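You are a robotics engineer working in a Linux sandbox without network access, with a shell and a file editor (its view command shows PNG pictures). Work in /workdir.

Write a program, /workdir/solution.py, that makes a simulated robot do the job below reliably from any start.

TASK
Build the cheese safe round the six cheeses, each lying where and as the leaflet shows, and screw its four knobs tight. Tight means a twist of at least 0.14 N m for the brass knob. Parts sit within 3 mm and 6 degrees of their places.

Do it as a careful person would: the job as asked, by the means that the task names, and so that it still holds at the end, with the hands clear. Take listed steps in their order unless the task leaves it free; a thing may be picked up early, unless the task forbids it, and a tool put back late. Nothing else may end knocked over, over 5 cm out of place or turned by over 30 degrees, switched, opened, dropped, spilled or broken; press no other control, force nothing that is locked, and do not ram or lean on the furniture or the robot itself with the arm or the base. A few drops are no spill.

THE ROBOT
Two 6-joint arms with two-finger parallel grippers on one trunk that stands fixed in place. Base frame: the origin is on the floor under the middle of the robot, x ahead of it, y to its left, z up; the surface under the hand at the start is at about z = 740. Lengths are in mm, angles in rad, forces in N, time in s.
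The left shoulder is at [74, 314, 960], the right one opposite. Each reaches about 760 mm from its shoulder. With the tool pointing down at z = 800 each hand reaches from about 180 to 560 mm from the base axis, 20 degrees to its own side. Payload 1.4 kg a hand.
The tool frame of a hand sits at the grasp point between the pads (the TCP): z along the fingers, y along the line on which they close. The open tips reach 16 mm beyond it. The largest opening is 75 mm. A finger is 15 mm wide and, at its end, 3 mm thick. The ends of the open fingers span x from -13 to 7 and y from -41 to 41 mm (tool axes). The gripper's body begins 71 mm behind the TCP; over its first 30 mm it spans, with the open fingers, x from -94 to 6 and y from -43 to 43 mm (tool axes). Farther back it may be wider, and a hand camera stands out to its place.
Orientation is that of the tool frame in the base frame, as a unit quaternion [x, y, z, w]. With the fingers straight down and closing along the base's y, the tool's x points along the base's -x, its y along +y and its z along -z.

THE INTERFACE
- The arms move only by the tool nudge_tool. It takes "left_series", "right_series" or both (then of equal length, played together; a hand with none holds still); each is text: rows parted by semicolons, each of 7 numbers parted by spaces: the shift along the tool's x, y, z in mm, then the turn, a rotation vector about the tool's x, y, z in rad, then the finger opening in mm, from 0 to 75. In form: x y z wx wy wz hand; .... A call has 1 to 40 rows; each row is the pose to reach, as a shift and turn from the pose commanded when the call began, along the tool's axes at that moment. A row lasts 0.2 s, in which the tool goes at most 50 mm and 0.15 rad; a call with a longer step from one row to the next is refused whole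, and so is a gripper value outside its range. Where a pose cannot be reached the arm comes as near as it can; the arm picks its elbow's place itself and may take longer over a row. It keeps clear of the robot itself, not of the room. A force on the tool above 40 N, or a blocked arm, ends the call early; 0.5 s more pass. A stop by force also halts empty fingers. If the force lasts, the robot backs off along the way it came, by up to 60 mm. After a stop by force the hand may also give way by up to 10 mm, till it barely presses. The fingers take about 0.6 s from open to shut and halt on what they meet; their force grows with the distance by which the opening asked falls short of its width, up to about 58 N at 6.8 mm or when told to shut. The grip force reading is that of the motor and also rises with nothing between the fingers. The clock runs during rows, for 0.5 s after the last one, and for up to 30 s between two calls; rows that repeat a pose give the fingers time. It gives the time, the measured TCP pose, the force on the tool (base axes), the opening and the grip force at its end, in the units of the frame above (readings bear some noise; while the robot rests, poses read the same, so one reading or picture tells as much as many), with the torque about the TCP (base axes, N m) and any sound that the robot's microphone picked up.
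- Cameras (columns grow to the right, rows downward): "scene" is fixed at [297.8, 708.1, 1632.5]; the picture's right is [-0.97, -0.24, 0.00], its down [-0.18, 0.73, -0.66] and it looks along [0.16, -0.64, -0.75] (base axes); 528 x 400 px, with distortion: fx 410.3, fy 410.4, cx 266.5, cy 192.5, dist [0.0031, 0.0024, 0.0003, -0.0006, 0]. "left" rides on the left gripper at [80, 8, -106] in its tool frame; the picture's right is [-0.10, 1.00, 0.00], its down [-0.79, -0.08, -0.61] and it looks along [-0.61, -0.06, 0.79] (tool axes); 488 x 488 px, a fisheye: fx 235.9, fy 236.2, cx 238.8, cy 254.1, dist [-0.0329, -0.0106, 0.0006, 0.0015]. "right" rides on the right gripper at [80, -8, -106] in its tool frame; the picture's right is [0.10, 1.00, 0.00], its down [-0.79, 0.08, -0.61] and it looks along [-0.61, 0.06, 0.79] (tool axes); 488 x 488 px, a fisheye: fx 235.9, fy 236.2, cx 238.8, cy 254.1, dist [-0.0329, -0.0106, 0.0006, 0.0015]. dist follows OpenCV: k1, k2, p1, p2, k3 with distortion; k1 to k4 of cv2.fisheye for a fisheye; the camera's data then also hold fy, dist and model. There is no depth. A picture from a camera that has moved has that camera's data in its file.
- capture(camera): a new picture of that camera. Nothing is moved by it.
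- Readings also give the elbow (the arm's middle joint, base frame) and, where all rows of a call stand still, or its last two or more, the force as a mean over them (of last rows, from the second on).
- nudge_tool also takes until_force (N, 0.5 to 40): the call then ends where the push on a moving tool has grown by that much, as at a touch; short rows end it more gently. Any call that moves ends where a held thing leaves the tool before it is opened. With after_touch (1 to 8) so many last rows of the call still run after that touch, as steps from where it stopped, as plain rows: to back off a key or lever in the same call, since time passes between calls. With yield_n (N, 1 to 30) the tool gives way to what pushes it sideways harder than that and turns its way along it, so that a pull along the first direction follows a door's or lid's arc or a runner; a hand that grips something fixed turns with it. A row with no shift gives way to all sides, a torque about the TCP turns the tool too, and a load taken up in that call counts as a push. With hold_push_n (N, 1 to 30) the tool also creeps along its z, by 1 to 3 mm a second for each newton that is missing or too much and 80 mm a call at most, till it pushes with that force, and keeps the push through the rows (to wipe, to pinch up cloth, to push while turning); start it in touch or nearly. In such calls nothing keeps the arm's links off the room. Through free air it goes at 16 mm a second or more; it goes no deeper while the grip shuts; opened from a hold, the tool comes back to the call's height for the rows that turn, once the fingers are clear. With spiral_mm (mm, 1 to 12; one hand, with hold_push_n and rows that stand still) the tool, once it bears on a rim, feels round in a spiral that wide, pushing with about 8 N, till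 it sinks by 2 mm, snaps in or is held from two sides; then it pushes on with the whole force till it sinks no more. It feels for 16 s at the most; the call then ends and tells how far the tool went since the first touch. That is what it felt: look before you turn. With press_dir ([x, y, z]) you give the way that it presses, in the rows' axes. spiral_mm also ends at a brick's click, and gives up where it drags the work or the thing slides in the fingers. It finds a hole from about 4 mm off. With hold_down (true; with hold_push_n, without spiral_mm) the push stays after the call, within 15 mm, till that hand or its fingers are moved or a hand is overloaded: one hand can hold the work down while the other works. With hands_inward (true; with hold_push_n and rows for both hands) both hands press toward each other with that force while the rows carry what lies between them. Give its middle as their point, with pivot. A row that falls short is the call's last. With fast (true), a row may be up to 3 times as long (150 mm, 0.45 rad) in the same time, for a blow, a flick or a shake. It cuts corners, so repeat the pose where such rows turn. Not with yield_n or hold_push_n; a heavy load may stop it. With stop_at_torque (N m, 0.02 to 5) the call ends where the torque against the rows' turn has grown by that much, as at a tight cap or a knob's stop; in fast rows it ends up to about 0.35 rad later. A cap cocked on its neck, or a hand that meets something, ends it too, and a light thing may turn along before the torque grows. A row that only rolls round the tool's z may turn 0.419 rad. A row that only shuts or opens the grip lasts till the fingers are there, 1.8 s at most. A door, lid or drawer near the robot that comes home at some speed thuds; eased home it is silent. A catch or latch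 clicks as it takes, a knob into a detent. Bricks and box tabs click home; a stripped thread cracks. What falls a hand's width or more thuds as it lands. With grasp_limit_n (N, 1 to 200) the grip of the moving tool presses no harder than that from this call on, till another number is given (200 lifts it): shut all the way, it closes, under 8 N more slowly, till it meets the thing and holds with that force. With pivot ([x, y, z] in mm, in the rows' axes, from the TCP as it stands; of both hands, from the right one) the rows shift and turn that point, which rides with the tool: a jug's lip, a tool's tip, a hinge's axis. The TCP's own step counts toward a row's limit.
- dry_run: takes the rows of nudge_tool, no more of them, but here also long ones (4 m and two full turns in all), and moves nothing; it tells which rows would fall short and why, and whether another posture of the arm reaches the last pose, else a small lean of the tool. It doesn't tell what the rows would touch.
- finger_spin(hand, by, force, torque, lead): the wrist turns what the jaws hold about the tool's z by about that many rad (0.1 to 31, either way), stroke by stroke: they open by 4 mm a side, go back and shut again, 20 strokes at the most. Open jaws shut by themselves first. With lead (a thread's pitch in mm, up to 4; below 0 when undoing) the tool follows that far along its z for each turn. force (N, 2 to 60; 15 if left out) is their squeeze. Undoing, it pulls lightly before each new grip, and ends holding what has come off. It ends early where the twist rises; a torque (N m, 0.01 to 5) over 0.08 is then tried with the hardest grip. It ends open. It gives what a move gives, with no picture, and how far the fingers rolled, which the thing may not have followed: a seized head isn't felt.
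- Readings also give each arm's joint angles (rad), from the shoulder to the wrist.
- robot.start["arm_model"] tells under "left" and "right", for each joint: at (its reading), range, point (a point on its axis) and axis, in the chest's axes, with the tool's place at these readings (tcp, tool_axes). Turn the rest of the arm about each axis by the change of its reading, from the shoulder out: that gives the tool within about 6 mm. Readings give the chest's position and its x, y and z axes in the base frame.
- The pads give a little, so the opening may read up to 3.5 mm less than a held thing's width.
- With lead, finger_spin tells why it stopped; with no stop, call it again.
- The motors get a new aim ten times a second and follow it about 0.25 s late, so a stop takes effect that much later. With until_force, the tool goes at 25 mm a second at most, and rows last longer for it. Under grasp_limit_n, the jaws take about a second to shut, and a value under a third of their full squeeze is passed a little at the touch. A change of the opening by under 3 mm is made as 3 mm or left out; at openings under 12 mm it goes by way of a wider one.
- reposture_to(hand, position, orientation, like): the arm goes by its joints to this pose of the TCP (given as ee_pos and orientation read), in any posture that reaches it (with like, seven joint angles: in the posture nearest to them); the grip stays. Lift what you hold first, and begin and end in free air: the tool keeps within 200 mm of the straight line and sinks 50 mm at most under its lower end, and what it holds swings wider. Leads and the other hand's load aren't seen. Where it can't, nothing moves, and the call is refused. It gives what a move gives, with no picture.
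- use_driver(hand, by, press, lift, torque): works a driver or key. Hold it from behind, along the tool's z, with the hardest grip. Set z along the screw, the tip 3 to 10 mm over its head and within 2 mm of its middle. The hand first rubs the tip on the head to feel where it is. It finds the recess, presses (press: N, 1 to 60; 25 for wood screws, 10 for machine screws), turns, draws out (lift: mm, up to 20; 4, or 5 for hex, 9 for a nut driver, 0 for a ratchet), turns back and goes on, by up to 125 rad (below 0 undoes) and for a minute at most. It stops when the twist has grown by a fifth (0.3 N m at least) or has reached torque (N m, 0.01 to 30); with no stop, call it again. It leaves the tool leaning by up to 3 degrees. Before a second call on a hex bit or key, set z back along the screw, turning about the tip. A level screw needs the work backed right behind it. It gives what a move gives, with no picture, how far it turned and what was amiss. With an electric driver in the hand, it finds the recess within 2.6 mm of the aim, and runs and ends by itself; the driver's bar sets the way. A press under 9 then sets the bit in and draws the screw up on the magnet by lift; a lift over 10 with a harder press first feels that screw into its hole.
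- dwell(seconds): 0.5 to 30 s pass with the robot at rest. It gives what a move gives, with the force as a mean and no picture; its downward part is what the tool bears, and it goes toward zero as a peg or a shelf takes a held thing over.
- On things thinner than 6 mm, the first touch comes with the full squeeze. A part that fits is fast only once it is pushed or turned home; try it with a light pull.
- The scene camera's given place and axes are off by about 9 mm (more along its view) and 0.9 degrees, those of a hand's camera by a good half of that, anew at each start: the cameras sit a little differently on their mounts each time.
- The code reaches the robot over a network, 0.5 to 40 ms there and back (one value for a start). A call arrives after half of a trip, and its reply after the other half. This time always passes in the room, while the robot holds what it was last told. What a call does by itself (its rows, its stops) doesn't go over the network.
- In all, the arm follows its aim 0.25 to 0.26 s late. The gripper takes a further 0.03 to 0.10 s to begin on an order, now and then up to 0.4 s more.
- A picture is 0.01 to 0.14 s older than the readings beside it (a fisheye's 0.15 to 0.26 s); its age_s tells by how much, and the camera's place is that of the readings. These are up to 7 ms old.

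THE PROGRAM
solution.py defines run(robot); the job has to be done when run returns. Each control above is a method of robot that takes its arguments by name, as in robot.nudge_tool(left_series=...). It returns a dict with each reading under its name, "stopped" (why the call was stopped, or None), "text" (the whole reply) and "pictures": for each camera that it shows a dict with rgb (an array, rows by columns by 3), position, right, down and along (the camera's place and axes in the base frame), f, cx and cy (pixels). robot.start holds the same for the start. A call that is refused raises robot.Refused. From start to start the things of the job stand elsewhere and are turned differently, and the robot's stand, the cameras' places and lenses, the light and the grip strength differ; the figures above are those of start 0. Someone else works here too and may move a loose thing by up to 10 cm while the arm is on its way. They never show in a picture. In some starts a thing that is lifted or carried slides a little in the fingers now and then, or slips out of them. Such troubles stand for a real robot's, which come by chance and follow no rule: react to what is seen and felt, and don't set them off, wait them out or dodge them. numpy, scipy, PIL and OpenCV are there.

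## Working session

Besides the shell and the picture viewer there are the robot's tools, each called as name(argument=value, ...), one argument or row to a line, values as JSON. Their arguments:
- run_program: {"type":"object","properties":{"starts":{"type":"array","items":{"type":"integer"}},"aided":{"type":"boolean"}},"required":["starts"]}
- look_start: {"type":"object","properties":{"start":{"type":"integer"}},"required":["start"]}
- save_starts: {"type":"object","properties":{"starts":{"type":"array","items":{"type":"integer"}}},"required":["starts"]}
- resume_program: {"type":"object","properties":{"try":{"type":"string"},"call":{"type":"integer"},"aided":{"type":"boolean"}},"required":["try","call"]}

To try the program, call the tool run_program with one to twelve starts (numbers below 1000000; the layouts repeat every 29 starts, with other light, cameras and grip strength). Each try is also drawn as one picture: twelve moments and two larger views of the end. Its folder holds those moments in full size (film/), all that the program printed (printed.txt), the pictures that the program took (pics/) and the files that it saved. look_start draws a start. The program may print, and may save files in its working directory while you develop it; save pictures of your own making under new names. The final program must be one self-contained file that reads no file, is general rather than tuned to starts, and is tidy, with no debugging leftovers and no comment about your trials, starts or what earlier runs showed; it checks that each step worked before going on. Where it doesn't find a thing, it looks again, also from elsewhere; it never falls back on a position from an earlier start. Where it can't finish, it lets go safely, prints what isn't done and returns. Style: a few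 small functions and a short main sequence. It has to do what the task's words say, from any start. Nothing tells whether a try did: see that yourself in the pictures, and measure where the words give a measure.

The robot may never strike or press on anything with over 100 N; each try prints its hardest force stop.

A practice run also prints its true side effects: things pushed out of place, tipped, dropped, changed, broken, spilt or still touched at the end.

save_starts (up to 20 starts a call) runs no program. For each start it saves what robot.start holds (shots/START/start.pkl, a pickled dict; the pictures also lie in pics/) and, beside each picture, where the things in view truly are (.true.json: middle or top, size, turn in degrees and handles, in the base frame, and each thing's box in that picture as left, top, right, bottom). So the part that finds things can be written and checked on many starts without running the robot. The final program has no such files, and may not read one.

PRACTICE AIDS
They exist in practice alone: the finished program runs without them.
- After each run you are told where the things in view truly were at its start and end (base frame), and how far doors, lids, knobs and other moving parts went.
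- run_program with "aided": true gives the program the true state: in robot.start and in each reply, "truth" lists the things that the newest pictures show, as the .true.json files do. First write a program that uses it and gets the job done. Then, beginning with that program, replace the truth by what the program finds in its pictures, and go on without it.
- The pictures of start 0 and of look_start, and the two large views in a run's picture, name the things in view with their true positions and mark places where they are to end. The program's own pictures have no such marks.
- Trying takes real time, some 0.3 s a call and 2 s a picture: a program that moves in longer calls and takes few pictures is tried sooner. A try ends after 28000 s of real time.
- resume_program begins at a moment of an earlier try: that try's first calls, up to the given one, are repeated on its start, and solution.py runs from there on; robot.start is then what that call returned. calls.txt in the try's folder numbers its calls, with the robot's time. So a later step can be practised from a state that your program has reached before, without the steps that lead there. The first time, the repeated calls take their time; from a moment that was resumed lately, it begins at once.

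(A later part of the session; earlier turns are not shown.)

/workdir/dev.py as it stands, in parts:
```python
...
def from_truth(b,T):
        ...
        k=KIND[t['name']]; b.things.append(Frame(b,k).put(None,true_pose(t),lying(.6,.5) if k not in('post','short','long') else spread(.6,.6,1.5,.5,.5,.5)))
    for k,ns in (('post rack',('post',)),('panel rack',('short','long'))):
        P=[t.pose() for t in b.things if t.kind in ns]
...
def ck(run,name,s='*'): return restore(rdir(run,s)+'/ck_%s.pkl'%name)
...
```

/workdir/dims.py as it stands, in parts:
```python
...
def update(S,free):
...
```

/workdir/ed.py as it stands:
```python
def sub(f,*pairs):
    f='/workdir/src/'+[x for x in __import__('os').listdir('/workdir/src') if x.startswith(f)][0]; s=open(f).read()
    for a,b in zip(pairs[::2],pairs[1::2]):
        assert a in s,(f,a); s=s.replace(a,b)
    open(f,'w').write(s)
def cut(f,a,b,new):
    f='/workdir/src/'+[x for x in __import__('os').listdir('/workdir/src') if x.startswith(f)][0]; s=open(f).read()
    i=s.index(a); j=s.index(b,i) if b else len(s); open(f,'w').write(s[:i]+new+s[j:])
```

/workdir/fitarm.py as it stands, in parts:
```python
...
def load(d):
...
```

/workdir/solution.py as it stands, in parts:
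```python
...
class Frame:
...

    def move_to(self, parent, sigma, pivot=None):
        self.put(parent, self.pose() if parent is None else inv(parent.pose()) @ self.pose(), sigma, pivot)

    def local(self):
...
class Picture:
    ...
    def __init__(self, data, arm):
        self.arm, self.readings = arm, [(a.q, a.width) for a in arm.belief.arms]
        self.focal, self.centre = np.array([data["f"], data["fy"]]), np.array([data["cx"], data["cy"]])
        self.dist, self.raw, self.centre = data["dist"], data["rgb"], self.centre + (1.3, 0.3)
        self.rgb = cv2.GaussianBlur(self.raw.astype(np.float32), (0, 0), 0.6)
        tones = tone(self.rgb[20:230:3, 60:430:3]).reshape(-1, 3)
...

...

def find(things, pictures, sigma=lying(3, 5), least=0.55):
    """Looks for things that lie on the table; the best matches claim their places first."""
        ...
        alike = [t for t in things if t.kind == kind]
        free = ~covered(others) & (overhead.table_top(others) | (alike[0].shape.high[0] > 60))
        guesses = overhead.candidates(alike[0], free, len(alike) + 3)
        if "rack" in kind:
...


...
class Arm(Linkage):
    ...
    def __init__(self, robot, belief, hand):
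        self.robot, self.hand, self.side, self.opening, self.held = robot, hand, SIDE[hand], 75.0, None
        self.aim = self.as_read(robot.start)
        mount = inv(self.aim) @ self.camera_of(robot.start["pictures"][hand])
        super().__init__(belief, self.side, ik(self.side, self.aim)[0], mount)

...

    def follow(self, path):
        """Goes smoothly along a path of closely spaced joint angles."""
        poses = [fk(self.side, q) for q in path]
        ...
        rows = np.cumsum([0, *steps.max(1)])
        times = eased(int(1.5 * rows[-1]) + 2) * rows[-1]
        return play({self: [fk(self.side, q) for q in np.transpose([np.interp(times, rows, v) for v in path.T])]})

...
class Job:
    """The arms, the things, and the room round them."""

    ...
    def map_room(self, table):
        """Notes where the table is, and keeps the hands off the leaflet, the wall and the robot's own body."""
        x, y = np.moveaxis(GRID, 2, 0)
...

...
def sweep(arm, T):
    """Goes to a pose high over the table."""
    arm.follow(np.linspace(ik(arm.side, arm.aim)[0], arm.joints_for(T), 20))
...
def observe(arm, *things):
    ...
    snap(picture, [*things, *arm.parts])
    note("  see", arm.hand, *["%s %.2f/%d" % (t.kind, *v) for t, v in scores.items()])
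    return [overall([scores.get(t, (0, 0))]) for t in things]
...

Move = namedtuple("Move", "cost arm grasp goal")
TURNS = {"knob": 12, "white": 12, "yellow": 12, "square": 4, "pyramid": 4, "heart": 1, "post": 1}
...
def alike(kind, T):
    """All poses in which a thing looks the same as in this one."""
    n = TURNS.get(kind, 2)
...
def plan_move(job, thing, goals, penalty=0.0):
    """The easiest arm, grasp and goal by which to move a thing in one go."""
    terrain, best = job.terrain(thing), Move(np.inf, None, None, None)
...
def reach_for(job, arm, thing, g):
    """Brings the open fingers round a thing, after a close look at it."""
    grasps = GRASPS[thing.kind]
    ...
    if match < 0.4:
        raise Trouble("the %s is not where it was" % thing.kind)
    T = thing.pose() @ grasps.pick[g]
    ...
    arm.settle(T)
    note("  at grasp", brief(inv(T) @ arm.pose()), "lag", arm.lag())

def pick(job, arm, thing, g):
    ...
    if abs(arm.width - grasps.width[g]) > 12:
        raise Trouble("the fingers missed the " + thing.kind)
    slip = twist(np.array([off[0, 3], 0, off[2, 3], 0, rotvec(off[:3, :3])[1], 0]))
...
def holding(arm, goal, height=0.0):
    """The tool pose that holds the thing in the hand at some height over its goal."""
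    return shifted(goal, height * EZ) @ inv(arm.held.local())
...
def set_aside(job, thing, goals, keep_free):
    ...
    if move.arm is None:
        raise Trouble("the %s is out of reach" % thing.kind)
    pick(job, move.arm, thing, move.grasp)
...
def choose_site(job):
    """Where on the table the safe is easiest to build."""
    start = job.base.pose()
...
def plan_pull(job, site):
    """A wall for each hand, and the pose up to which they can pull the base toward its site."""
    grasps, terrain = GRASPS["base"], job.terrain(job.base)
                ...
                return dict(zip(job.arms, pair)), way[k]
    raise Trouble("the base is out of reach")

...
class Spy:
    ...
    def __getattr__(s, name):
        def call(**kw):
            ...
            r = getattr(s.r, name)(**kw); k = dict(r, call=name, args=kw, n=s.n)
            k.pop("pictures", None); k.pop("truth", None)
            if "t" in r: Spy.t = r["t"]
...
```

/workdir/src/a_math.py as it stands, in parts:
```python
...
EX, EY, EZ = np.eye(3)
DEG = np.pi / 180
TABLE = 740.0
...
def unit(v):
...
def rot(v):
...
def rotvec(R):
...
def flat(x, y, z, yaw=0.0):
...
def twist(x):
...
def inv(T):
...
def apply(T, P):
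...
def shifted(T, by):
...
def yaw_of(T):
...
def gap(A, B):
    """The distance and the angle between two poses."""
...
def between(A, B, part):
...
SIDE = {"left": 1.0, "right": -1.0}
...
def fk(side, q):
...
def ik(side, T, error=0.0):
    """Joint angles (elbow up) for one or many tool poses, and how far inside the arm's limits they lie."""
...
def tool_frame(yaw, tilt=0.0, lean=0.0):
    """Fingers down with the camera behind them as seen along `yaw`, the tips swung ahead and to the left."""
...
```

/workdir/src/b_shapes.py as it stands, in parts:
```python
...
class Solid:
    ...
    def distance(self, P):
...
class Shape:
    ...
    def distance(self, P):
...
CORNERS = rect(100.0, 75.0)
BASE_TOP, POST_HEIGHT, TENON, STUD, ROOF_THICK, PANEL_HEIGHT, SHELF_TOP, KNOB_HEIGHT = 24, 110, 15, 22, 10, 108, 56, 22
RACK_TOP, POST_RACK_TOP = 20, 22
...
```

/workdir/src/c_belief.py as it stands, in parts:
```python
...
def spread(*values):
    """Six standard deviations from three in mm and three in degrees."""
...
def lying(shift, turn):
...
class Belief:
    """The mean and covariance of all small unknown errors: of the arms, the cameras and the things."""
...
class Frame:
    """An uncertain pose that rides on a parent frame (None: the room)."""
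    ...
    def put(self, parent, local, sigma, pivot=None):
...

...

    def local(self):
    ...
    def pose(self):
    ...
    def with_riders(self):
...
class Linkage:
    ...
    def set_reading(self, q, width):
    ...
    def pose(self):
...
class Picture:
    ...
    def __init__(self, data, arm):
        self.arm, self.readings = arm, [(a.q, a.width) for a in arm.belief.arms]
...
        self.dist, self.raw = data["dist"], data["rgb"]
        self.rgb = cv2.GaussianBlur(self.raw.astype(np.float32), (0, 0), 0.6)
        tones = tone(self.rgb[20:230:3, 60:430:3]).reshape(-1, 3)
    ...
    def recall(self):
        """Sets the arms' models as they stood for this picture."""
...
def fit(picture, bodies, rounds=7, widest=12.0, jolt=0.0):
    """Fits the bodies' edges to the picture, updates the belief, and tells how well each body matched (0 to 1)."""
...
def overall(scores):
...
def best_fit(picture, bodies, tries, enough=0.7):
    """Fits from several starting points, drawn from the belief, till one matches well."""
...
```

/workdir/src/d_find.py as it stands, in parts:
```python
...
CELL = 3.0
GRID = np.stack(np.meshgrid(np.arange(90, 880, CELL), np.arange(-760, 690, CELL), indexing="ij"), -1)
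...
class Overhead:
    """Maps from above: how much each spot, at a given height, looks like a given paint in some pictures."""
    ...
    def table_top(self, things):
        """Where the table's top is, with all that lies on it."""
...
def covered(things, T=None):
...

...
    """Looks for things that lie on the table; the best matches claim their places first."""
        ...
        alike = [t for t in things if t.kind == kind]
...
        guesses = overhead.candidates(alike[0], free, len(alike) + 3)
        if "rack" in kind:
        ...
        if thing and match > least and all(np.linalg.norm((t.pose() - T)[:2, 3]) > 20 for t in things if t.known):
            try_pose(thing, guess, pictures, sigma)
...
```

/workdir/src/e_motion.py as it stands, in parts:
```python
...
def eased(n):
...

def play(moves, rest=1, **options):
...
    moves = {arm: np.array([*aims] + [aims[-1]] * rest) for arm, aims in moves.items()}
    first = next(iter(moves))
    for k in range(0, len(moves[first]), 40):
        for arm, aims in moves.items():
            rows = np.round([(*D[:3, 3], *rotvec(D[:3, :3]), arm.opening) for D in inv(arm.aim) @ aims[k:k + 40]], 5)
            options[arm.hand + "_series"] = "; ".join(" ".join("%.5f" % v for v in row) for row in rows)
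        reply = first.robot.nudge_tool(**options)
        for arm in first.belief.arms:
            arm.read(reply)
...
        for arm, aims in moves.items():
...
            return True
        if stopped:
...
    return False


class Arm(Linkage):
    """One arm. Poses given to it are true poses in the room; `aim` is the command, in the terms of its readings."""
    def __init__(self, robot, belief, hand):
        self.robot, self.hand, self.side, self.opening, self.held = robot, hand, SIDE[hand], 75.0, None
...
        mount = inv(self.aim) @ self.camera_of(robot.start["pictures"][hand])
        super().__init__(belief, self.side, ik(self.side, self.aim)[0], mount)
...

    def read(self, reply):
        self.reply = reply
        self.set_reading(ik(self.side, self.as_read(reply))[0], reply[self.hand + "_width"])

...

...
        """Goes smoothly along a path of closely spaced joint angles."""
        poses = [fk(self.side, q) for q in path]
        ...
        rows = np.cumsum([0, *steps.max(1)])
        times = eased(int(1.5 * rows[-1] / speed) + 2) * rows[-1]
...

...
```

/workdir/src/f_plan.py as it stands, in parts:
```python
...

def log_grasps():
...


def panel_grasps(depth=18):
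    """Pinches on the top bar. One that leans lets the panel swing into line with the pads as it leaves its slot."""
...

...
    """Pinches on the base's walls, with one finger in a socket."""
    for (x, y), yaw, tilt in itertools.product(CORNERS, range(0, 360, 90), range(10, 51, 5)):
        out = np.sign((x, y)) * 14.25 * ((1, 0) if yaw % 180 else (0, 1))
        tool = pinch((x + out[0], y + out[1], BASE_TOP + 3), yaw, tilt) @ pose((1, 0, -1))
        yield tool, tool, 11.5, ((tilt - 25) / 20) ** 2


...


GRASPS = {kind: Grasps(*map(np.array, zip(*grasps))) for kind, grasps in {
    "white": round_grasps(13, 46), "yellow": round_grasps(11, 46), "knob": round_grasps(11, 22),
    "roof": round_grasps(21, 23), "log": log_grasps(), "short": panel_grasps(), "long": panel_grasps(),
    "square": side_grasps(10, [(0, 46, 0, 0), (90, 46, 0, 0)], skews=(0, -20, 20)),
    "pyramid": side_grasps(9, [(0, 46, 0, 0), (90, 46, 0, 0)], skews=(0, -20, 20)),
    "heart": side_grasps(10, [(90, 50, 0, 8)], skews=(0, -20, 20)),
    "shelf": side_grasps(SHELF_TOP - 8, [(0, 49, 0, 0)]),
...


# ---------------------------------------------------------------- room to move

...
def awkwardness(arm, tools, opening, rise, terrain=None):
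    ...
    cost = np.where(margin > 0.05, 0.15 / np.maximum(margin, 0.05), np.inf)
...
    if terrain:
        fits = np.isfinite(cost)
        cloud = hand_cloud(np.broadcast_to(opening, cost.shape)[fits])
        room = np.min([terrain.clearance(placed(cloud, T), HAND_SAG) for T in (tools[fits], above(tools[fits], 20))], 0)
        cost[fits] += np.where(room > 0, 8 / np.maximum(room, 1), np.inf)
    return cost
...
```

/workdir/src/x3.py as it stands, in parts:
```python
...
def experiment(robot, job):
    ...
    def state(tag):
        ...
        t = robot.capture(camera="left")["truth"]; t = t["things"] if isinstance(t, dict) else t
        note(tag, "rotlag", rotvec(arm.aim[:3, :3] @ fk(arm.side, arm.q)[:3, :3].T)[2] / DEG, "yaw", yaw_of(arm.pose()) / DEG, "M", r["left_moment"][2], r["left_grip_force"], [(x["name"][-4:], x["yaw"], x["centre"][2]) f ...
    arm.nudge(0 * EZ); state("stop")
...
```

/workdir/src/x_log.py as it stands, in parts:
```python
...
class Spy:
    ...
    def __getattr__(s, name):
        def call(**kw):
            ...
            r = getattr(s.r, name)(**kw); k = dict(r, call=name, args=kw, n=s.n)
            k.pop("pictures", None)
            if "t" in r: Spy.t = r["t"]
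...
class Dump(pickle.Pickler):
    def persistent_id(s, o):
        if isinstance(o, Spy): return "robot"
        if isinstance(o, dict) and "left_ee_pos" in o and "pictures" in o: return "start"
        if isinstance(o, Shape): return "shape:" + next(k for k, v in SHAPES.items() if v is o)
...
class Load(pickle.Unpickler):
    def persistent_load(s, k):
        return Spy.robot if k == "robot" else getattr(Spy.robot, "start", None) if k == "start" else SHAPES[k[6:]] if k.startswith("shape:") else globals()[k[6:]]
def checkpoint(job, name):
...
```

```bash
cd /workdir && export OMP_NUM_THREADS=1; mkdir -p old && cp -r src old/src_031 && python - <<'EOF'
from ed import *
# belief
sub('c_','''    def move_to(self, parent, sigma, pivot=None):
        self.put(parent, self.pose() if parent is None else inv(parent.pose()) @ self.pose(), sigma, pivot)
''','''    def loosen(self, sigma):
        self.belief.cov = self.belief.cov.copy()
        self.belief.cov[self.index, self.index] += np.diag(np.square(sigma))
''','self.centre = data["dist"], data["rgb"], self.centre + (1.3, 0.3)','self.centre = data["dist"], data["rgb"], self.centre + (1.3, 0.3)')
sub('c_','''        self.focal, self.centre = np.array([data["f"], data["fy"]]), np.array([data["cx"], data["cy"]])
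        self.dist, self.raw, self.centre = data["dist"], data["rgb"], self.centre + (1.3, 0.3)
''','''        self.focal, self.centre = np.array([data["f"], data["fy"]]), np.array([data["cx"] + 1.3, data["cy"] + 0.3])
        self.dist, self.raw = data["dist"], data["rgb"]
''')
sub('d_','def find(things, pictures, sigma=lying(3, 5), least=0.55):','def find(things, pictures, least=0.55, sigma=lying(3, 5), table=None):',
'''        free = ~covered(others) & (overhead.table_top(others) | (alike[0].shape.high[0] > 60))
''','''        free = ~covered(others) & ((overhead.table_top(others) if table is None else table) | (alike[0].shape.high[0] > 60))
''','''            try_pose(thing, guess, pictures, sigma)
    return offers''','''            try_pose(thing, guess, pictures, sigma)
    note("  offers", [(o[2], round(o[1], 2), o[4][:2, 3].round()) for o in sorted(offers, key=lambda o: -o[0])[:3 * len(things)] if len(things) < 4])
''')
# motion
cut('e_','def play(','class Arm','''def play(moves, rest=1, **options):
    """Sends a row for each commanded pose of one or both arms; tells whether the torque asked for ended them."""
    moves = {arm: np.array([*aims] + [aims[-1]] * rest) for arm, aims in moves.items()}
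    first = next(iter(moves))
    for k in range(0, len(moves[first]), 40):
        for arm, aims in moves.items():
            rows = np.round([(*D[:3, 3], *rotvec(D[:3, :3]), arm.opening) for D in inv(arm.aim) @ aims[k:k + 40]], 5)
            options[arm.hand + "_series"] = "; ".join(" ".join("%.5f" % v for v in row) for row in rows)
        reply = first.robot.nudge_tool(**options)
        for arm in first.belief.arms:
            arm.read(reply)
        stopped = reply["stopped"] or ("out of reach" in reply["text"] and "a pose was out of reach")
        for arm, aims in moves.items():
            arm.aim = fk(arm.side, arm.q) if stopped else aims[k:k + 40][-1]
        if stopped and "torque" in stopped:
            return True
        if stopped:
            first.blocked += [] if "left the tool" in stopped else [moves[first][-1]]
            raise Trouble(stopped)
    return False


''')
sub('e_','''        self.aim = self.as_read(robot.start)
''','''        self.aim, self.reply, self.blocked = self.as_read(robot.start), robot.start, []
''','''    def read(self, reply):
''','''    def read(self, reply):
        self.reply = reply
''','''    def follow(self, path):
        """Goes smoothly along a path of closely spaced joint angles."""''','''    def follow(self, path, speed=1.0, **options):
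        """Goes smoothly along a path of closely spaced joint angles."""''','''eased(int(1.5 * rows[-1]) + 2) * rows[-1]
        return play({self: [fk(self.side, q) for q in np.transpose([np.interp(times, rows, v) for v in path.T])]})''','''eased(int(1.5 * rows[-1] / speed) + 2) * rows[-1]
        path = np.transpose([np.interp(times, rows, v) for v in path.T])
        return play({self: [fk(self.side, q) for q in path]}, fast=speed > 1, **options)''')
# grasps
cut('f_','def log_grasps','def panel_grasps','''def log_grasps():
    for yaw, tilt, lean, y in itertools.product((90, 270), range(-20, 61, 10), range(-30, 31, 15), (0, -11, 11)):
        tool = pose((0, y, 15), rot(lean * DEG * EY)) @ pinch((0, 0, 0), yaw, tilt)
        yield tool, tool, 32, ((tilt - 15) / 30) ** 2 + (lean / 15) ** 2 + abs(y) / 20


''')
cut('f_','GRASPS = ','# ---------------------------------------------------------------- room','''def base_grasps():
    """Pinches on the base's walls, with one finger in a socket."""
    for (x, y), yaw, tilt in itertools.product(CORNERS, range(0, 360, 90), range(10, 51, 5)):
        out = np.sign((x, y)) * 14.25 * ((1, 0) if yaw % 180 else (0, 1))
        tool = pinch((x + out[0], y + out[1], BASE_TOP + 3), yaw, tilt) @ pose((1, 0, -1))
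        yield tool, tool, 11.5, ((tilt - 25) / 20) ** 2


def rack_grasps():
    """Pinches on the wall of the panel rack, with one finger in an outer slot."""
    for x, y, yaw, tilt, lean in itertools.product((-40, 0, 40), (-69, 69), (0, 180), (10, 25, 40), range(-20, 21, 5)):
        tool = pose((x, y, RACK_TOP - 5), rot(lean * DEG * EX)) @ pinch((0, 0, 0), yaw, tilt) @ pose(-6 * EZ)
        yield tool, tool, 14, (lean / 12) ** 2 + abs(x) / 80


GRASPS = {kind: Grasps(*map(np.array, zip(*grasps))) for kind, grasps in {
    "white": round_grasps(13, 46), "yellow": round_grasps(11, 46), "knob": round_grasps(11, 22),
    "roof": round_grasps(21, 23), "log": log_grasps(), "short": panel_grasps(), "long": panel_grasps(),
    "square": side_grasps(10, [(0, 46, 0, 0), (90, 46, 0, 0)], skews=(0, -20, 20)),
    "pyramid": side_grasps(9, [(0, 46, 0, 0), (90, 46, 0, 0)], skews=(0, -20, 20)),
    "heart": side_grasps(10, [(90, 50, 0, 8)], skews=(0, -20, 20)),
    "shelf": side_grasps(SHELF_TOP - 8, [(0, 49, 0, 0)]),
    "post": side_grasps(POST_HEIGHT - 28, [(0, 26, 0, 0), (90, 26, 0, 0)]),
    "base": base_grasps(), "panel rack": rack_grasps()}.items()}


''')
sub('f_','''    if terrain:
        fits = np.isfinite(cost)''','''    for T in arm.blocked:
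        cost += 4 * (np.linalg.norm((tools - T)[..., :3, :] * (200, 200, 200, 1), axis=(-1, -2)) < 130)
    if terrain:
        fits = np.isfinite(cost)''','''        cost[fits] += np.where(room > 0, 8 / np.maximum(room, 1), np.inf)''','''        cost[fits] += np.where(room > 0, 8 / np.maximum(room, 1), np.inf)''')
EOF
cat > src/g_job.py <<'EOF'


# ---------------------------------------------------------------- the work place

VIEWS = (((420, 60, 1070), -9, 30, 0), ((400, 170, 1020), -50, 25, 10), ((340, 60, 990), 14, 8, -8),
         ((330, 330, 1010), 6, 10, 0), ((440, 380, 1010), -6, 32, 0), ((390, 430, 1000), -75, 15, 20))
SPOTS = [(x, y, TABLE) for x in (270, 480, 680) for y in (-100, 150, -350, 400)]
CHEESES = ("pyramid", "white", "yellow", "heart", "log", "square")
SMALL = CHEESES + ("knob",)
PANELS = ("short", "long")


class Job:
    """The arms, the things, and the room round them."""

    def __init__(self, robot):
        self.belief = Belief()
        self.arms = self.left, self.right = [Arm(robot, self.belief, hand) for hand in SIDE]
        kinds = ("base", "roof", "shelf", "post rack", "panel rack", *CHEESES) + ("knob", "post") * 4 + PANELS * 2
        self.things = self.belief.things = [Frame(self.belief, kind) for kind in kinds]
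        self.base, self.roof, self.shelf, post_rack, self.rack = self.things[:5]
        for post, x in zip(self.all("post"), (-75, -25, 25, 75)):
            post.put(post_rack, flat(x, 0, POST_RACK_TOP), spread(0.5, 0.5, 0.5, 0.7, 0.7, 2))
        for panel, y in zip(self.all("short") + self.all("long"), (-57, -19, 19, 57)):
            panel.put(self.rack, flat(0, y, 6), spread(3, 0.5, 0.5, 1, 0.2, 0.3))
        self.table = self.fixed = None

    def all(self, *kinds):
        return [t for t in self.things if t.kind in kinds]

    def on_table(self):
        return [t for t in self.things if t.known and t.parent is None]

    def missing(self):
        return [t for t in self.things if not t.known]

    def map_room(self, table):
        """Notes where the table is, and keeps the hands off the leaflet, the wall and the robot's own body."""
        x, y = np.moveaxis(GRID, 2, 0)
        tall = (~table & (x > np.percentile(x[table], 35))) | (np.hypot(x - 65, np.abs(y) - 300) < 85)
        top = np.where(tall, 1100, np.where((x < 150) & (np.abs(y) < 450), 915, TABLE))
        self.table, self.fixed = table, np.int16(np.kron(top, np.ones((int(CELL),) * 2)))

    def terrain(self, *without):
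        standing = [t for t in self.belief.bodies() if t in self.things and t.parent not in self.arms]
        return Terrain(self.fixed, [t for t in standing if t not in without])

    def go(self, arm, T):
        arm.follow(route(arm, T, self.terrain()))

    def park(self, arm):
        if gap(arm.pose(), parking(arm))[0] > 30:
            self.go(arm, parking(arm))

    def make_way(self, arm):
        self.park(self.right if arm is self.left else self.left)

    def catch_up(self):
        """Sets the arms' models back to the present after work on older pictures."""
        for arm in self.arms:
            arm.read(arm.reply)


def parking(arm):
    return pose((300, 500 * arm.side, 1010), tool_frame(0.5 * arm.side, 0.2))


# ---------------------------------------------------------------- looking

def sweep(arm, T):
    """Goes to a pose high over the table."""
    arm.follow(np.linspace(ik(arm.side, arm.aim)[0], arm.joints_for(T), 20))


def overview(arm):
    for (x, y, z), yaw, tilt, lean in VIEWS:
        sweep(arm, pose((x, y * arm.side - 40, z), tool_frame(yaw * arm.side * DEG, tilt * DEG, lean * arm.side * DEG)))
        yield arm.look()
    sweep(arm, parking(arm))


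def survey(job):
    """Photographs the table with both hands, calibrates them on the base, and finds the things."""
    sweep(job.left, parking(job.left))
    right, left = list(overview(job.right)), list(overview(job.left))
    for own in (right, left):
        best_fit(own[0].recall(), own[0].arm.parts, 12, 0.8)
        find([job.base], own[:1], sigma=lying(30, 8))
        note(np.array([best_fit(picture.recall(), picture.arm.parts + [job.base], 8) for picture in own]))
    note(np.array([best_fit(picture.recall(), [job.base], 8) for picture in right]))
    for kinds, least in ((("roof", "shelf"), 0.5), (("post rack",), 0.5), (("panel rack",), 0.5), (SMALL, 0.62), (SMALL, 0.55)):
        missing = [t for t in job.missing() if t.kind in kinds]
        if missing:
            find(missing, right + left, least)
    job.map_room(Overhead(right + left).table_top(job.on_table()))
    job.catch_up()
    note("MISSING", [t.kind for t in job.missing()])


def view(job, spot, count):
    """Moves the handier arm to look at a spot from several sides, and gives that arm at each."""
    tools = np.array([pose(spot, tool_frame(yaw * DEG, tilt * DEG)) @ pose((-24, 0, -217))
                      for yaw in range(0, 360, 20) for tilt in range(-15, 46, 15)])
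    terrain, eyes = job.terrain(), tools[:, :3] @ (80, 0, -106, 1)
    arm, cost = min(((arm, awkwardness(arm, tools, 75, 0, terrain)) for arm in job.arms), key=lambda option: option[1].min())
    job.make_way(arm)
    for _ in range(count):
        if np.isfinite(cost.min()):
            job.go(arm, tools[cost.argmin()])
            cost += 2 * np.exp(-np.sum((eyes - eyes[cost.argmin()]) ** 2, 1) / 150 ** 2)
            yield arm


def search(job):
    """Looks for the missing things: where they were last, and then all over the table."""
    last = [(*t.pose()[:2, 3], TABLE) for t in job.missing() if t.pose()[2, 3] > 0]
    for spot in last + SPOTS:
        if job.missing():
            note("SEARCH", [t.kind for t in job.missing()], np.array(spot))
            pictures = []
            for arm in view(job, spot, 2):
                pictures.append(arm.look())
                fit(pictures[-1], arm.parts + job.on_table())
            if pictures:
                find(job.missing(), pictures, 0.5, table=job.table)
                job.catch_up()
    if job.missing():
        raise Trouble("the %s is nowhere to be seen" % job.missing()[0].kind)


def observe(arm, thing, *others):
    """Fits the things to a new picture, allowing that the first has shifted; tells how well that one matched."""
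    picture, belief, bodies = arm.look(), arm.belief, [thing, *others, *arm.parts]
    loose = thing.parent if "rack" in str(getattr(thing.parent, "kind", "")) else thing
    sigma = spread(4, 0.3, 4, 0.5, 5, 0.5) if thing is arm.held else lying(6, 4)
    mean, cov, results, rng = belief.mean, belief.cov, [], np.random.default_rng(0)
    for width, scatter in ((0, 0), (1, 0), (1, 1), (1, 1), (2, 2), (2, 2)):
        if not results or max(results, key=lambda result: result[0])[0] < 0.68:
            belief.mean, belief.cov, jolt = mean, cov, 0 * mean
            loose.loosen(width * sigma)
            jolt[loose.index] = rng.normal(0, scatter * sigma)
            scores = fit(picture, bodies, 7 + 2 * width, jolt=jolt)
            results.append((overall([scores.get(thing, (0, 0))]) - 0.08 * bool(width), belief.mean, belief.cov, width, scores))
    match, belief.mean, belief.cov, width, scores = max(results, key=lambda result: result[0])
    snap(picture, bodies)
    note("  see", arm.hand, *["%s %.2f/%d" % (t.kind, *v) for t, v in scores.items()], "WIDE %.2f" % results[0][0] if width else "")
    return match


# ---------------------------------------------------------------- choosing how to move a thing

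Move = namedtuple("Move", "cost arm grasp goal")
TURNS = {"knob": 12, "white": 12, "yellow": 12, "square": 4, "pyramid": 4, "heart": 1, "post": 1}
LIFT = {"post": 24, "short": 21, "long": 21}
DROP = {"post": 30, "short": 120, "long": 120, "shelf": 50, "roof": 32, "knob": 22}
FORCE = {"post": 40, "short": 25, "long": 25, "shelf": 30, "roof": 45, "knob": 42}
GENTLE = 3.5
DETOUR = 9.0  # what it costs to set a thing down on the way and take it anew


def alike(kind, T):
    """All poses in which a thing looks the same as in this one."""
    n = TURNS.get(kind, 2)
    return np.array([T @ flat(0, 0, 0, 2 * np.pi * k / n) for k in range(n)])


def taking(arm, kind, T, terrain=None):
    grasps = GRASPS[kind]
    return grasps.cost + awkwardness(arm, T[..., None, :, :] @ grasps.pick, grasps.width + 2 * FINGER_GAP, LIFT.get(kind, 10), terrain)


def leaving(arm, kind, goals, g=slice(None), terrain=None, rise=None):
    return awkwardness(arm, goals @ GRASPS[kind].held[g], GRASPS[kind].width[g] + 6, rise or DROP.get(kind, 35), terrain)


def plan_move(job, thing, goals, penalty=0.0, rise=None):
    """The easiest arm, grasp and goal by which to move a thing in one go."""
    terrain, best = job.terrain(thing), Move(np.inf, None, None, None)
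    for arm in job.arms:
        take = taking(arm, thing.kind, thing.pose(), terrain)
        usable = np.flatnonzero(np.isfinite(take))
        before = take[usable] + np.reshape(penalty, (-1, 1)) + np.zeros((len(goals), 1))
        bound = before + leaving(arm, thing.kind, goals[:, None], usable, rise=rise)
        for chunk in np.array_split(np.argsort(bound, None), bound.size // 100 + 1):
            k, u = np.unravel_index(chunk, bound.shape) if bound.size else ([], [])
            if not len(k) or bound[k[0], u[0]] + 0.4 > best.cost or np.isinf(bound[k[0], u[0]]):
                break
            cost = before[k, u] + leaving(arm, thing.kind, goals[k], usable[u], terrain, rise)
            if cost.min() < best.cost:
                best = Move(cost.min(), arm, usable[u[cost.argmin()]], goals[k[cost.argmin()]])
    return best


def distances(mask):
    """How far each cell of the grid lies inside a mask."""
    return cv2.distanceTransform(np.uint8(mask), cv2.DIST_L2, 3) * CELL


def stopovers(job, thing, goals, keep_free=False):
    """Free places on the table for a thing, and what it would cost to go on from each to one of its goals."""
    kind, radius = thing.kind, np.linalg.norm(thing.shape.cloud[:, :2], axis=1).max()
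    edge, room = distances(job.table) - radius, distances(~(covered([t for t in job.on_table() if t is not thing]) | keep_free)) - radius
    spots = np.argwhere(((edge > 15) & (room > (15 if kind in SMALL else 4)))[::7, ::7] & (GRID[::7, ::7, 0] < 640)) * 7
    spots = spots[np.argsort(np.linalg.norm(GRID[tuple(spots.T)] - (thing.pose()[:2, 3] + goals[0, :2, 3]) / 2, axis=1))]
    spots = spots[:480:1 + min(len(spots), 479) // 160]
    if not len(spots):
        raise Trouble("there is no room on the table for the " + kind)
    yaws = [0] if TURNS.get(kind) == 12 else np.arange(0, 2 * np.pi / TURNS.get(kind, 2) - 0.1, np.pi / 6)
    stops = np.array([flat(*GRID[i, j], TABLE + TENON * (kind == "post"), yaw) for i, j in spots for yaw in yaws])
    terrain = job.terrain(thing)
    onward = np.min([(taking(arm, kind, stops) + np.min([leaving(arm, kind, goal, terrain=terrain) for goal in goals], 0)).min(1)
                     for arm in job.arms], 0)
    cost = np.minimum(onward, 50) + np.repeat(60 / np.clip(room[tuple(spots.T)], 20, 60), len(yaws))
    stops = np.array([alike(kind, T) for T in stops])
    return stops.reshape(-1, 4, 4), np.repeat(cost, stops.shape[1])


# ---------------------------------------------------------------- taking and leaving

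def reach_for(job, arm, thing, g):
    """Brings the open fingers round a thing, after a close look at it."""
    grasps, root = GRASPS[thing.kind], thing if thing.parent in (None, job.base) else thing.parent
    arm.opening = grasps.width[g] + 2 * FINGER_GAP
    back = max(35, thing.shape.high[2] - grasps.pick[g, 2, 3] + 32)
    for _ in range(3):
        before = thing.pose()
        job.go(arm, above(before @ grasps.pick[g], back))
        root.loosen(lying(2, 2))
        if thing.kind in PANELS:
            thing.loosen(spread(1.5, 0.3, 0, 2, 0, 0))
        if observe(arm, thing, *[t for t in root.with_riders() if t is not thing]) < 0.36:
            root.known, root.parent = False, None
            raise Trouble("the %s is not where it was" % thing.kind)
        note("  moved", brief(inv(before) @ thing.pose()))
        if gap(before, thing.pose())[0] < 9:
            break
    T = thing.pose() @ grasps.pick[g]
    arm.line(T)
    arm.settle(T)
    note("  at grasp", brief(inv(T) @ arm.pose()), "lag", arm.lag())


def pick(job, move, thing):
    """Takes a thing up. A panel is held loosely till it has left its slot and swung into line."""
    if move.arm is None:
        raise Trouble("the %s is out of reach" % thing.kind)
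    arm, g, grasps, force = move.arm, move.grasp, GRASPS[thing.kind], FORCE.get(thing.kind, GENTLE)
    note("PICK", thing.kind, move.cost, arm.hand, g, "tilt", np.arccos(-grasps.pick[g][2, 2]) / DEG, brief(thing.pose())[:2], "->", brief(move.goal))
    job.make_way(arm)
    reach_for(job, arm, thing, g)
    before = thing.pose()
    off = inv(arm.pose()) @ before @ grasps.pick[g]
    arm.grip(1.5 if thing.kind in PANELS else force)
    note("  grip", arm.width, arm.reply[arm.hand + "_grip_force"])
    if not 0.6 * grasps.width[g] - 2 < arm.width < grasps.width[g] + 6:
        raise Trouble("the fingers missed the " + thing.kind)
    slip = twist(np.array([off[0, 3], 0, off[2, 3], 0, rotvec(off[:3, :3])[1], 0]))
    arm.held = thing.put(arm, slip @ inv(grasps.held[g]), spread(1.5, 0.5, 1.5, 1, 2, 1), pose(10 * EZ))
    T, swing = shifted(arm.pose(), LIFT.get(thing.kind, 8) * EZ), (thing.pose() - before)[:3, 3] * (1, 1, 0)
    arm.line(T, 6)
    arm.line(above(shifted(T, -swing), 25), grasp_limit_n=force)
    observe(arm, thing)
    note("  in hand", job.belief.mean[thing.index] / spread(1, 1, 1, 1, 1, 1), "lag", arm.lag(), arm.width, arm.reply[arm.hand + "_grip_force"])
    return arm


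def holding(arm, goal, height=0.0):
    """The tool pose that holds the thing in the hand at some height over its goal."""
    return shifted(goal, height * EZ) @ inv(arm.held.local())


def check_hold(arm, *others):
    """Looks at the held thing, which may have slid in the fingers, and at what it is to be set on."""
    arm.held.loosen(spread(0.4, 0.1, 0.4, 0.1, 0.4, 0.1))
    return observe(arm, arm.held, *others)


def release(arm, parent, local, sigma):
    """Lets go of a thing that has come to rest about at this pose, draws the hand back and looks at it."""
    thing, arm.held = arm.held, None
    thing.put(parent, local, sigma)
    arm.open(arm.width + 7)
    arm.line(above(arm.pose(), max(35, thing.shape.high[2] - (arm.pose() - thing.pose())[2, 3] + 28)))
    if observe(arm, thing, *[t for t in (parent.with_riders() if parent else []) if t is not thing]) < 0.3:
        thing.put(None, thing.pose(), sigma).known = False
        raise Trouble("the %s is not where it was set" % thing.kind)
    note("  left at", brief(inv(local) @ thing.local()))


def lay(job, arm, parent, local):
    """Sets the held thing down on the table (no parent) or on the base."""
    thing, others = arm.held, parent.with_riders() if parent else []

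    def goal():
        return parent.pose() @ local if parent else local
    job.go(arm, holding(arm, goal(), DROP.get(thing.kind, 35) + 8 if parent else 30))
    check_hold(arm, *others)
    arm.line(holding(arm, goal(), 5), 8)
    if parent:
        arm.settle(holding(arm, goal(), 4))
        check_hold(arm, *others)
    arm.settle(holding(arm, goal(), 2.5), 0.5, 4)
    note("  over", brief(inv(goal()) @ thing.pose()))
    arm.nudge(-3.8 * EZ, step=2)
    T = inv(goal()) @ thing.pose()
    note("  down", brief(T), "lag", arm.lag())
    release(arm, parent, local @ flat(*T[:2, 3], 0, yaw_of(T)), lying(1.2, 2))


def set_aside(job, thing, goals, keep_free=False):
    """Moves a thing to a free spot on the table from which it can go on to one of its goals."""
    move = plan_move(job, thing, *stopovers(job, thing, goals, keep_free), rise=30)
    lay(job, pick(job, move, thing), None, move.goal)


def put_down(job, arm):
    """Frees a hand by setting what it holds on the table."""
    stops, cost = stopovers(job, arm.held, arm.held.pose()[None])
    near = np.argsort(cost + awkwardness(arm, stops @ inv(arm.held.local()), 0, 30))[:400]
    cost = cost[near] + awkwardness(arm, stops[near] @ inv(arm.held.local()), arm.width + 7, 30, job.terrain())
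    if np.isinf(cost.min()):
        raise Trouble("there is no place to set down the " + arm.held.kind)
    lay(job, arm, None, stops[near[cost.argmin()]])


def draw_back(job, arm):
    """Takes a hand up into free air, and notes whether it still holds its thing."""
    if arm.held:
        arm.grip(FORCE.get(arm.held.kind, GENTLE))
    if arm.held and arm.width < 4:
        arm.held.put(None, arm.held.pose(), lying(1, 1)).known, arm.held = False, None
    if not arm.held and arm.opening == 0:
        arm.open(arm.width + 8)
    terrain, cloud = job.terrain(), hand_cloud(arm.width)
    if arm.held:
        cloud = np.vstack([cloud, apply(arm.held.local(), arm.held.shape.cloud)])
    tools = np.array([shifted(arm.pose(), h * EZ) if arm.held else above(arm.pose(), h) for h in range(0, 141, 10)])
    clear = (terrain.clearance(placed(cloud, tools), 8) > 2) | (arm.reach(tools) < 0.03)
    if clear.argmax():
        arm.line(tools[clear.argmax()], 6)


def persist(job, step, *args):
    """Carries out a step; after a trouble, frees the hands, finds what is lost and tries anew."""
    for attempt in range(6):
        try:
            for arm in job.arms if attempt else ():
                draw_back(job, arm)
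                if arm.held:
                    put_down(job, arm)
            search(job)
            return step(job, *args)
        except (Trouble, job.left.robot.Refused) as trouble:
            print("Trouble:", trouble)
            note("TROUBLE", trouble)
    raise Trouble("a step failed time and again")
EOF
cat > src/h_main.py <<'EOF'


# ---------------------------------------------------------------- bringing the base and the panels within reach

PLACES = {  # in the base's frame, in the leaflet's order
    "pyramid": [flat(0, 0, BASE_TOP)], "white": [flat(-52, 0, BASE_TOP)], "yellow": [flat(52, 0, BASE_TOP)],
    "shelf": [flat(0, 0, BASE_TOP)], "heart": [flat(-52, 0, BASE_TOP + SHELF_TOP)],
    "log": [flat(0, 0, BASE_TOP + SHELF_TOP)], "square": [flat(52, 0, BASE_TOP + SHELF_TOP)],
    "post": [flat(*corner, BASE_TOP, k * np.pi / 2) for k, corner in enumerate(CORNERS)],
    "short": [flat(x, 0, BASE_TOP, np.pi / 2) for x in (-100, 100)], "long": [flat(0, y, BASE_TOP) for y in (-75, 75)],
    "roof": [flat(0, 0, BASE_TOP + POST_HEIGHT)],
    "knob": [flat(*corner, BASE_TOP + POST_HEIGHT + ROOF_THICK) for corner in CORNERS]}


def least_sum(cost):
    """For costs by thing and place, the least total and the thing that it gives to each place."""
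    orders = np.array(list(itertools.permutations(range(len(cost)))))
    totals = cost[orders, np.arange(len(cost))].sum(1)
    return totals.min(0), orders[totals.argmin(0)]


def building_cost(job, kind, sites):
    """For each site of the base, what it would cost to bring the things of a kind to their places."""
    cost = np.full((len(PLACES[kind]),) * 2 + (len(sites),), 60.0)
    for arm in job.arms:
        take = np.array([taking(arm, kind, thing.pose()) for thing in job.all(kind)])
        leave = np.array([np.min([leaving(arm, kind, (sites @ T)[:, None]) for T in alike(kind, place)[:4]], 0) for place in PLACES[kind]])
        cost = np.minimum(cost, (np.minimum(take, DETOUR + 2 * GRASPS[kind].cost)[:, None, None] + leave).min(-1))
    return least_sum(cost)[0]


def least_distance(distance, thing, poses):
    """The least value of a map along a thing's outline, for each pose."""
    outline = thing.shape.cloud[thing.shape.cloud[:, 2] < 1][::2]
    cells = np.int32((placed(outline, poses)[..., :2] - GRID[0, 0]) / CELL + 0.5).clip(0, np.array(distance.shape) - 1)
    return distance[cells[..., 0], cells[..., 1]].min(-1)


def choose_site(job):
    """Where on the table the safe is easiest to build."""
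    base, start = job.base, job.base.pose()
    sites = np.array([flat(x, y, TABLE, yaw_of(start) + turn * DEG) for x in range(330, 560, 15)
                      for y in range(-220, 130, 15) for turn in range(-30, 31, 15)])
    room = distances(~covered([t for t in job.on_table() if t.kind not in SMALL + ("base",)]))
    sites = sites[(least_distance(distances(job.table), base, sites) > 5) & (least_distance(room, base, sites) > 15)]
    ways = np.array([[between(start, site, t) for t in np.linspace(0.15, 1, 7)] for site in sites])
    cost = 100.0 * (least_distance(room, base, ways).min(1) < min(10, least_distance(room, base, start) - 3))
    cost += 60 / least_distance(room, base, sites) + np.linalg.norm(sites[:, :3, 3] - start[:3, 3], axis=1) / 50
    cost += sum(building_cost(job, kind, sites) for kind in ("post", *PANELS))
    for place in PLACES["knob"]:
        cost += np.min([600 / np.maximum(stroke_angles(arm, sites @ place).max(-1), 10) for arm in job.arms], 0)
    note("site", brief(sites[cost.argmin()]), cost.min(), len(sites))
    return sites[cost.argmin()]


def slide(job, thing, walls, goal):
    """Slides a thing over the table; each hand pinches one of its walls."""
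    for arm, g in walls.items():
        reach_for(job, arm, thing, g)
        arm.nudge(-2.5 * EZ)
        arm.grip(60 if thing is job.base else 25)
        note("  grip", arm.width)
        if abs(arm.width - GRASPS[thing.kind].width[g]) > 4:
            raise Trouble("the fingers missed the wall of the " + thing.kind)
    holds, start = {arm: inv(thing.pose()) @ arm.pose() for arm in walls}, thing.pose()
    n = int(max(gap(start, goal)[0] / 9, gap(start, goal)[1] / 0.03)) + 3
    try:
        play({arm: [arm.aim_for(between(start, goal, t) @ hold) for t in eased(n)] for arm, hold in holds.items()})
        for _ in range(4):
            misses = {arm: arm.miss(goal @ hold)[0] * (1, 1, 0) for arm, hold in holds.items()}
            note("  pulled", *misses.values(), *[arm.lag() for arm in holds], *[arm.width for arm in holds])
            if np.abs([*misses.values()]).max() > 3:
                play({arm: [shifted(arm.aim, miss * t) for t in eased(4)] for arm, miss in misses.items()})
        play({arm: [between(arm.aim, fk(arm.side, arm.q), t) for t in eased(3)] for arm in holds})
    finally:
        poses = [arm.pose() @ inv(hold) for arm, hold in holds.items()]
        T = between(poses[0], poses[-1], 0.5)
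        thing.put(None, flat(*T[:2, 3], TABLE, yaw_of(T)), lying(4, 2))
    for arm, g in walls.items():
        arm.open(GRASPS[thing.kind].width[g] + 6)
        arm.line(above(arm.pose(), 50))
        observe(arm, *thing.with_riders())
    note("  slid to", brief(thing.pose()), brief(goal))


def plan_pull(job, site):
    """A wall for each hand, and the pose up to which they can pull the base toward its site."""
    grasps, terrain = GRASPS["base"], job.terrain(job.base)
    way = np.array([between(job.base.pose(), site, t) for t in np.linspace(0, 1, 6)])
    tools = way[:, None] @ grasps.pick
    left, right = (np.maximum.accumulate(awkwardness(arm, tools, 22, 0, terrain) + grasps.cost) for arm in job.arms)
    for k in range(len(way) - 1, 0, -1):
        cost = left[k][:, None] + right[k]
        for pair in zip(*np.unravel_index(np.argsort(cost, None)[:np.isfinite(cost).sum()], cost.shape)):
            balls = [np.array([arm_balls(arm, arm.joints_for(tools[n, g])) for n in (0, k)]) for arm, g in zip(job.arms, pair)]
            if np.linalg.norm(balls[0][:, None] - balls[1][:, :, None], axis=3).min() > 125:
                note("PULL", k, pair, cost[pair])
                return dict(zip(job.arms, pair)), way[k]
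    raise Trouble("the base is out of reach")


def lane_to(job, site):
    """The part of the table that the base sweeps on its way to its site."""
    swept = np.any([covered([job.base], between(job.base.pose(), site, t)) for t in np.linspace(0, 1, 12)], 0)
    return distances(~swept) < 22


def clear_away(job, thing, site):
    if (covered([thing]) & lane_to(job, site)).any():
        set_aside(job, thing, alike(thing.kind, site @ PLACES[thing.kind][0]), lane_to(job, site))


def pull_base(job, site):
    for _ in range(3):
        if gap(job.base.pose(), site)[0] > 12 or gap(job.base.pose(), site)[1] > 0.1:
            for thing in job.all(*SMALL):
                clear_away(job, thing, site)
            for arm in job.arms:
                job.park(arm)
            slide(job, job.base, *plan_pull(job, site))


def bring_base(job):
    """Clears the way, and pulls the base to where the arms can reach all round it."""
    site = choose_site(job)
    for thing in sorted(job.all(*SMALL), key=lambda t: t.pose()[0, 3]):
        persist(job, clear_away, thing, site)
    checkpoint(job, "cleared")
    persist(job, pull_base, site)


def turn_rack(job, home):
    """Slides the panel rack a little from its first place, if that makes its last panels easier to take."""
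    rack, arm, start = job.rack, job.left, job.rack.pose()
    poses = np.array([start] + [shifted(home @ flat(0, 0, 0, turn * DEG), rot(way * DEG * EZ) @ (far, 0, 0))
                                for far in (15, 32) for way in range(90, 271, 30) for turn in range(-21, 22, 7)])
    cost = sum(np.minimum(taking(arm, t.kind, poses @ t.local()).min(1), 30) for t in rack.with_riders() if t is not rack)
    room = distances(~covered([t for t in job.on_table() if t is not rack]))
    ways = np.array([[between(start, T, t) for t in (0.3, 0.6, 1)] for T in poses])
    cost[1:] += 3 + 100 * (least_distance(room, rack, ways).min(1) < min(8, least_distance(room, rack, start) - 2))[1:]
    terrain = job.terrain(rack)
    holds = taking(arm, rack.kind, start, terrain) + np.array([taking(arm, rack.kind, T) for T in poses])
    cost[1:] += 0.1 * holds.min(1)[1:]
    note("RACK", cost[0], cost.min(), brief(inv(home) @ poses[cost.argmin()]))
    if cost.argmin():
        job.make_way(arm)
        slide(job, rack, {arm: holds[cost.argmin()].argmin()}, poses[cost.argmin()])


# ---------------------------------------------------------------- building

DEPTH = {"post": TENON, "short": POST_HEIGHT, "long": POST_HEIGHT, "roof": STUD, "knob": STUD - ROOF_THICK}
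PLAY = {"post": spread(0.8, 0.8, 0.3, 0.6, 0.6, 2), "short": spread(1, 0.6, 0.3, 0.5, 0.2, 0.5),
        "long": spread(1, 0.6, 0.3, 0.5, 0.2, 0.4), "roof": lying(1, 0.5), "knob": spread(1, 1, 1, 1, 1, 0)}
THREAD = 6.0  # how high a knob sits on its stud before it is turned
PROBES = [(0, 0), (0, 0)] + [r * np.array([np.cos(a), np.sin(a)]) for r, n in ((1.3, 6), (2.6, 10))
                             for a in np.arange(n) * 2 * np.pi / n]


def guides_of(job, kind, local):
    """The posts along which a part slides to its place."""
    reach = {"post": 0, "knob": 20, "roof": 150}.get(kind, 110)
    return [p for p in job.all("post") if p.parent is job.base and np.linalg.norm((p.local() - local)[:2, 3]) < reach]


def mouth(job, local, guides):
    """A place on the base, shifted and turned as the tops of the guiding posts lean."""
    if not guides:
        return job.base.pose() @ local
    tops = np.array([apply(post.local(), POST_HEIGHT * EZ)[:2] for post in guides])
    there, here = tops @ (1, 1j), (np.sign(tops) * CORNERS[2]) @ (1, 1j)
    turn = np.angle(np.sum((there - there.mean()) * np.conj(here - here.mean())))
    shift = there.mean() - here.mean() * np.exp(1j * turn)
    return job.base.pose() @ flat(shift.real, shift.imag, 0, turn) @ local


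def enter(job, arm, local):
    """Feels the held part into the mouth of its socket, grooves or holes, with a look at each try."""
    thing, depth, guides = arm.held, DEPTH[arm.held.kind], guides_of(job, arm.held.kind, local)
    goal, others = mouth(job, local, guides), job.base.with_riders()
    aside = {"post": 8 * unit((goal - job.base.pose())[:3, 3] * (1, 1, 0)),
             "roof": 80 * unit(holding(arm, goal)[:3, 0] * (1, 1, 0))}.get(thing.kind, np.zeros(3))
    hover = holding(arm, shifted(goal, aside), depth + 16)
    job.go(arm, hover if arm.reach(hover) > 0.04 else holding(arm, goal, depth + 16))
    for post in guides:
        post.loosen(0.5 * PLAY["post"])
    check_hold(arm, *others)
    note("  over", brief(inv(mouth(job, local, guides)) @ thing.pose()))
    if thing is job.roof:
        arm.line(holding(arm, mouth(job, local, guides), depth + 14))
    arm.line(holding(arm, mouth(job, local, guides), depth + 4), 8)
    check_hold(arm, *others)
    for x, y in PROBES:
        arm.settle(holding(arm, shifted(mouth(job, local, guides), (x, y, 0)), depth + 2.5), 0.5)
        note("  try", x, y, brief(inv(mouth(job, local, guides)) @ thing.pose()))
        arm.nudge(-8.5 * EZ, step=2)
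        lag = arm.lag()
        check_hold(arm, *others)
        note("   ->", brief(inv(mouth(job, local, guides)) @ thing.pose()), lag)
        if (thing.pose() - job.base.pose() @ local)[2, 3] < depth - 3.8:
            return
        arm.nudge(8.5 * EZ)
    raise Trouble("the %s won't go in" % thing.kind)


def plug(job, arm, local):
    """Puts the held part into its place and lowers it till it bears."""
    thing, rest = arm.held, THREAD * (arm.held.kind == "knob")
    enter(job, arm, local)
    goal = shifted(job.base.pose() @ local, rest * EZ)
    for _ in range(12):
        height = (thing.pose() - goal)[2, 3]
        if height > 10 and arm.lag()[2] > -5:
            arm.line(holding(arm, goal, max(height - 35, 4)), 7)
        elif height > -1.5 and arm.lag()[2] > (-2.5 if height < 2 else -7):
            arm.nudge(-2.5 * EZ)
    check_hold(arm, *job.base.with_riders())
    note("  home", brief(inv(goal) @ thing.pose()), arm.lag())
    if (thing.pose() - goal)[2, 3] > 3:
        raise Trouble("the %s sticks on its way down" % thing.kind)
    release(arm, job.base, shifted(local, rest * EZ), PLAY[thing.kind])


def sits(job, thing, place, slack=0.0):
    """Whether a thing is in a place; what is plugged in is held there by its fit."""
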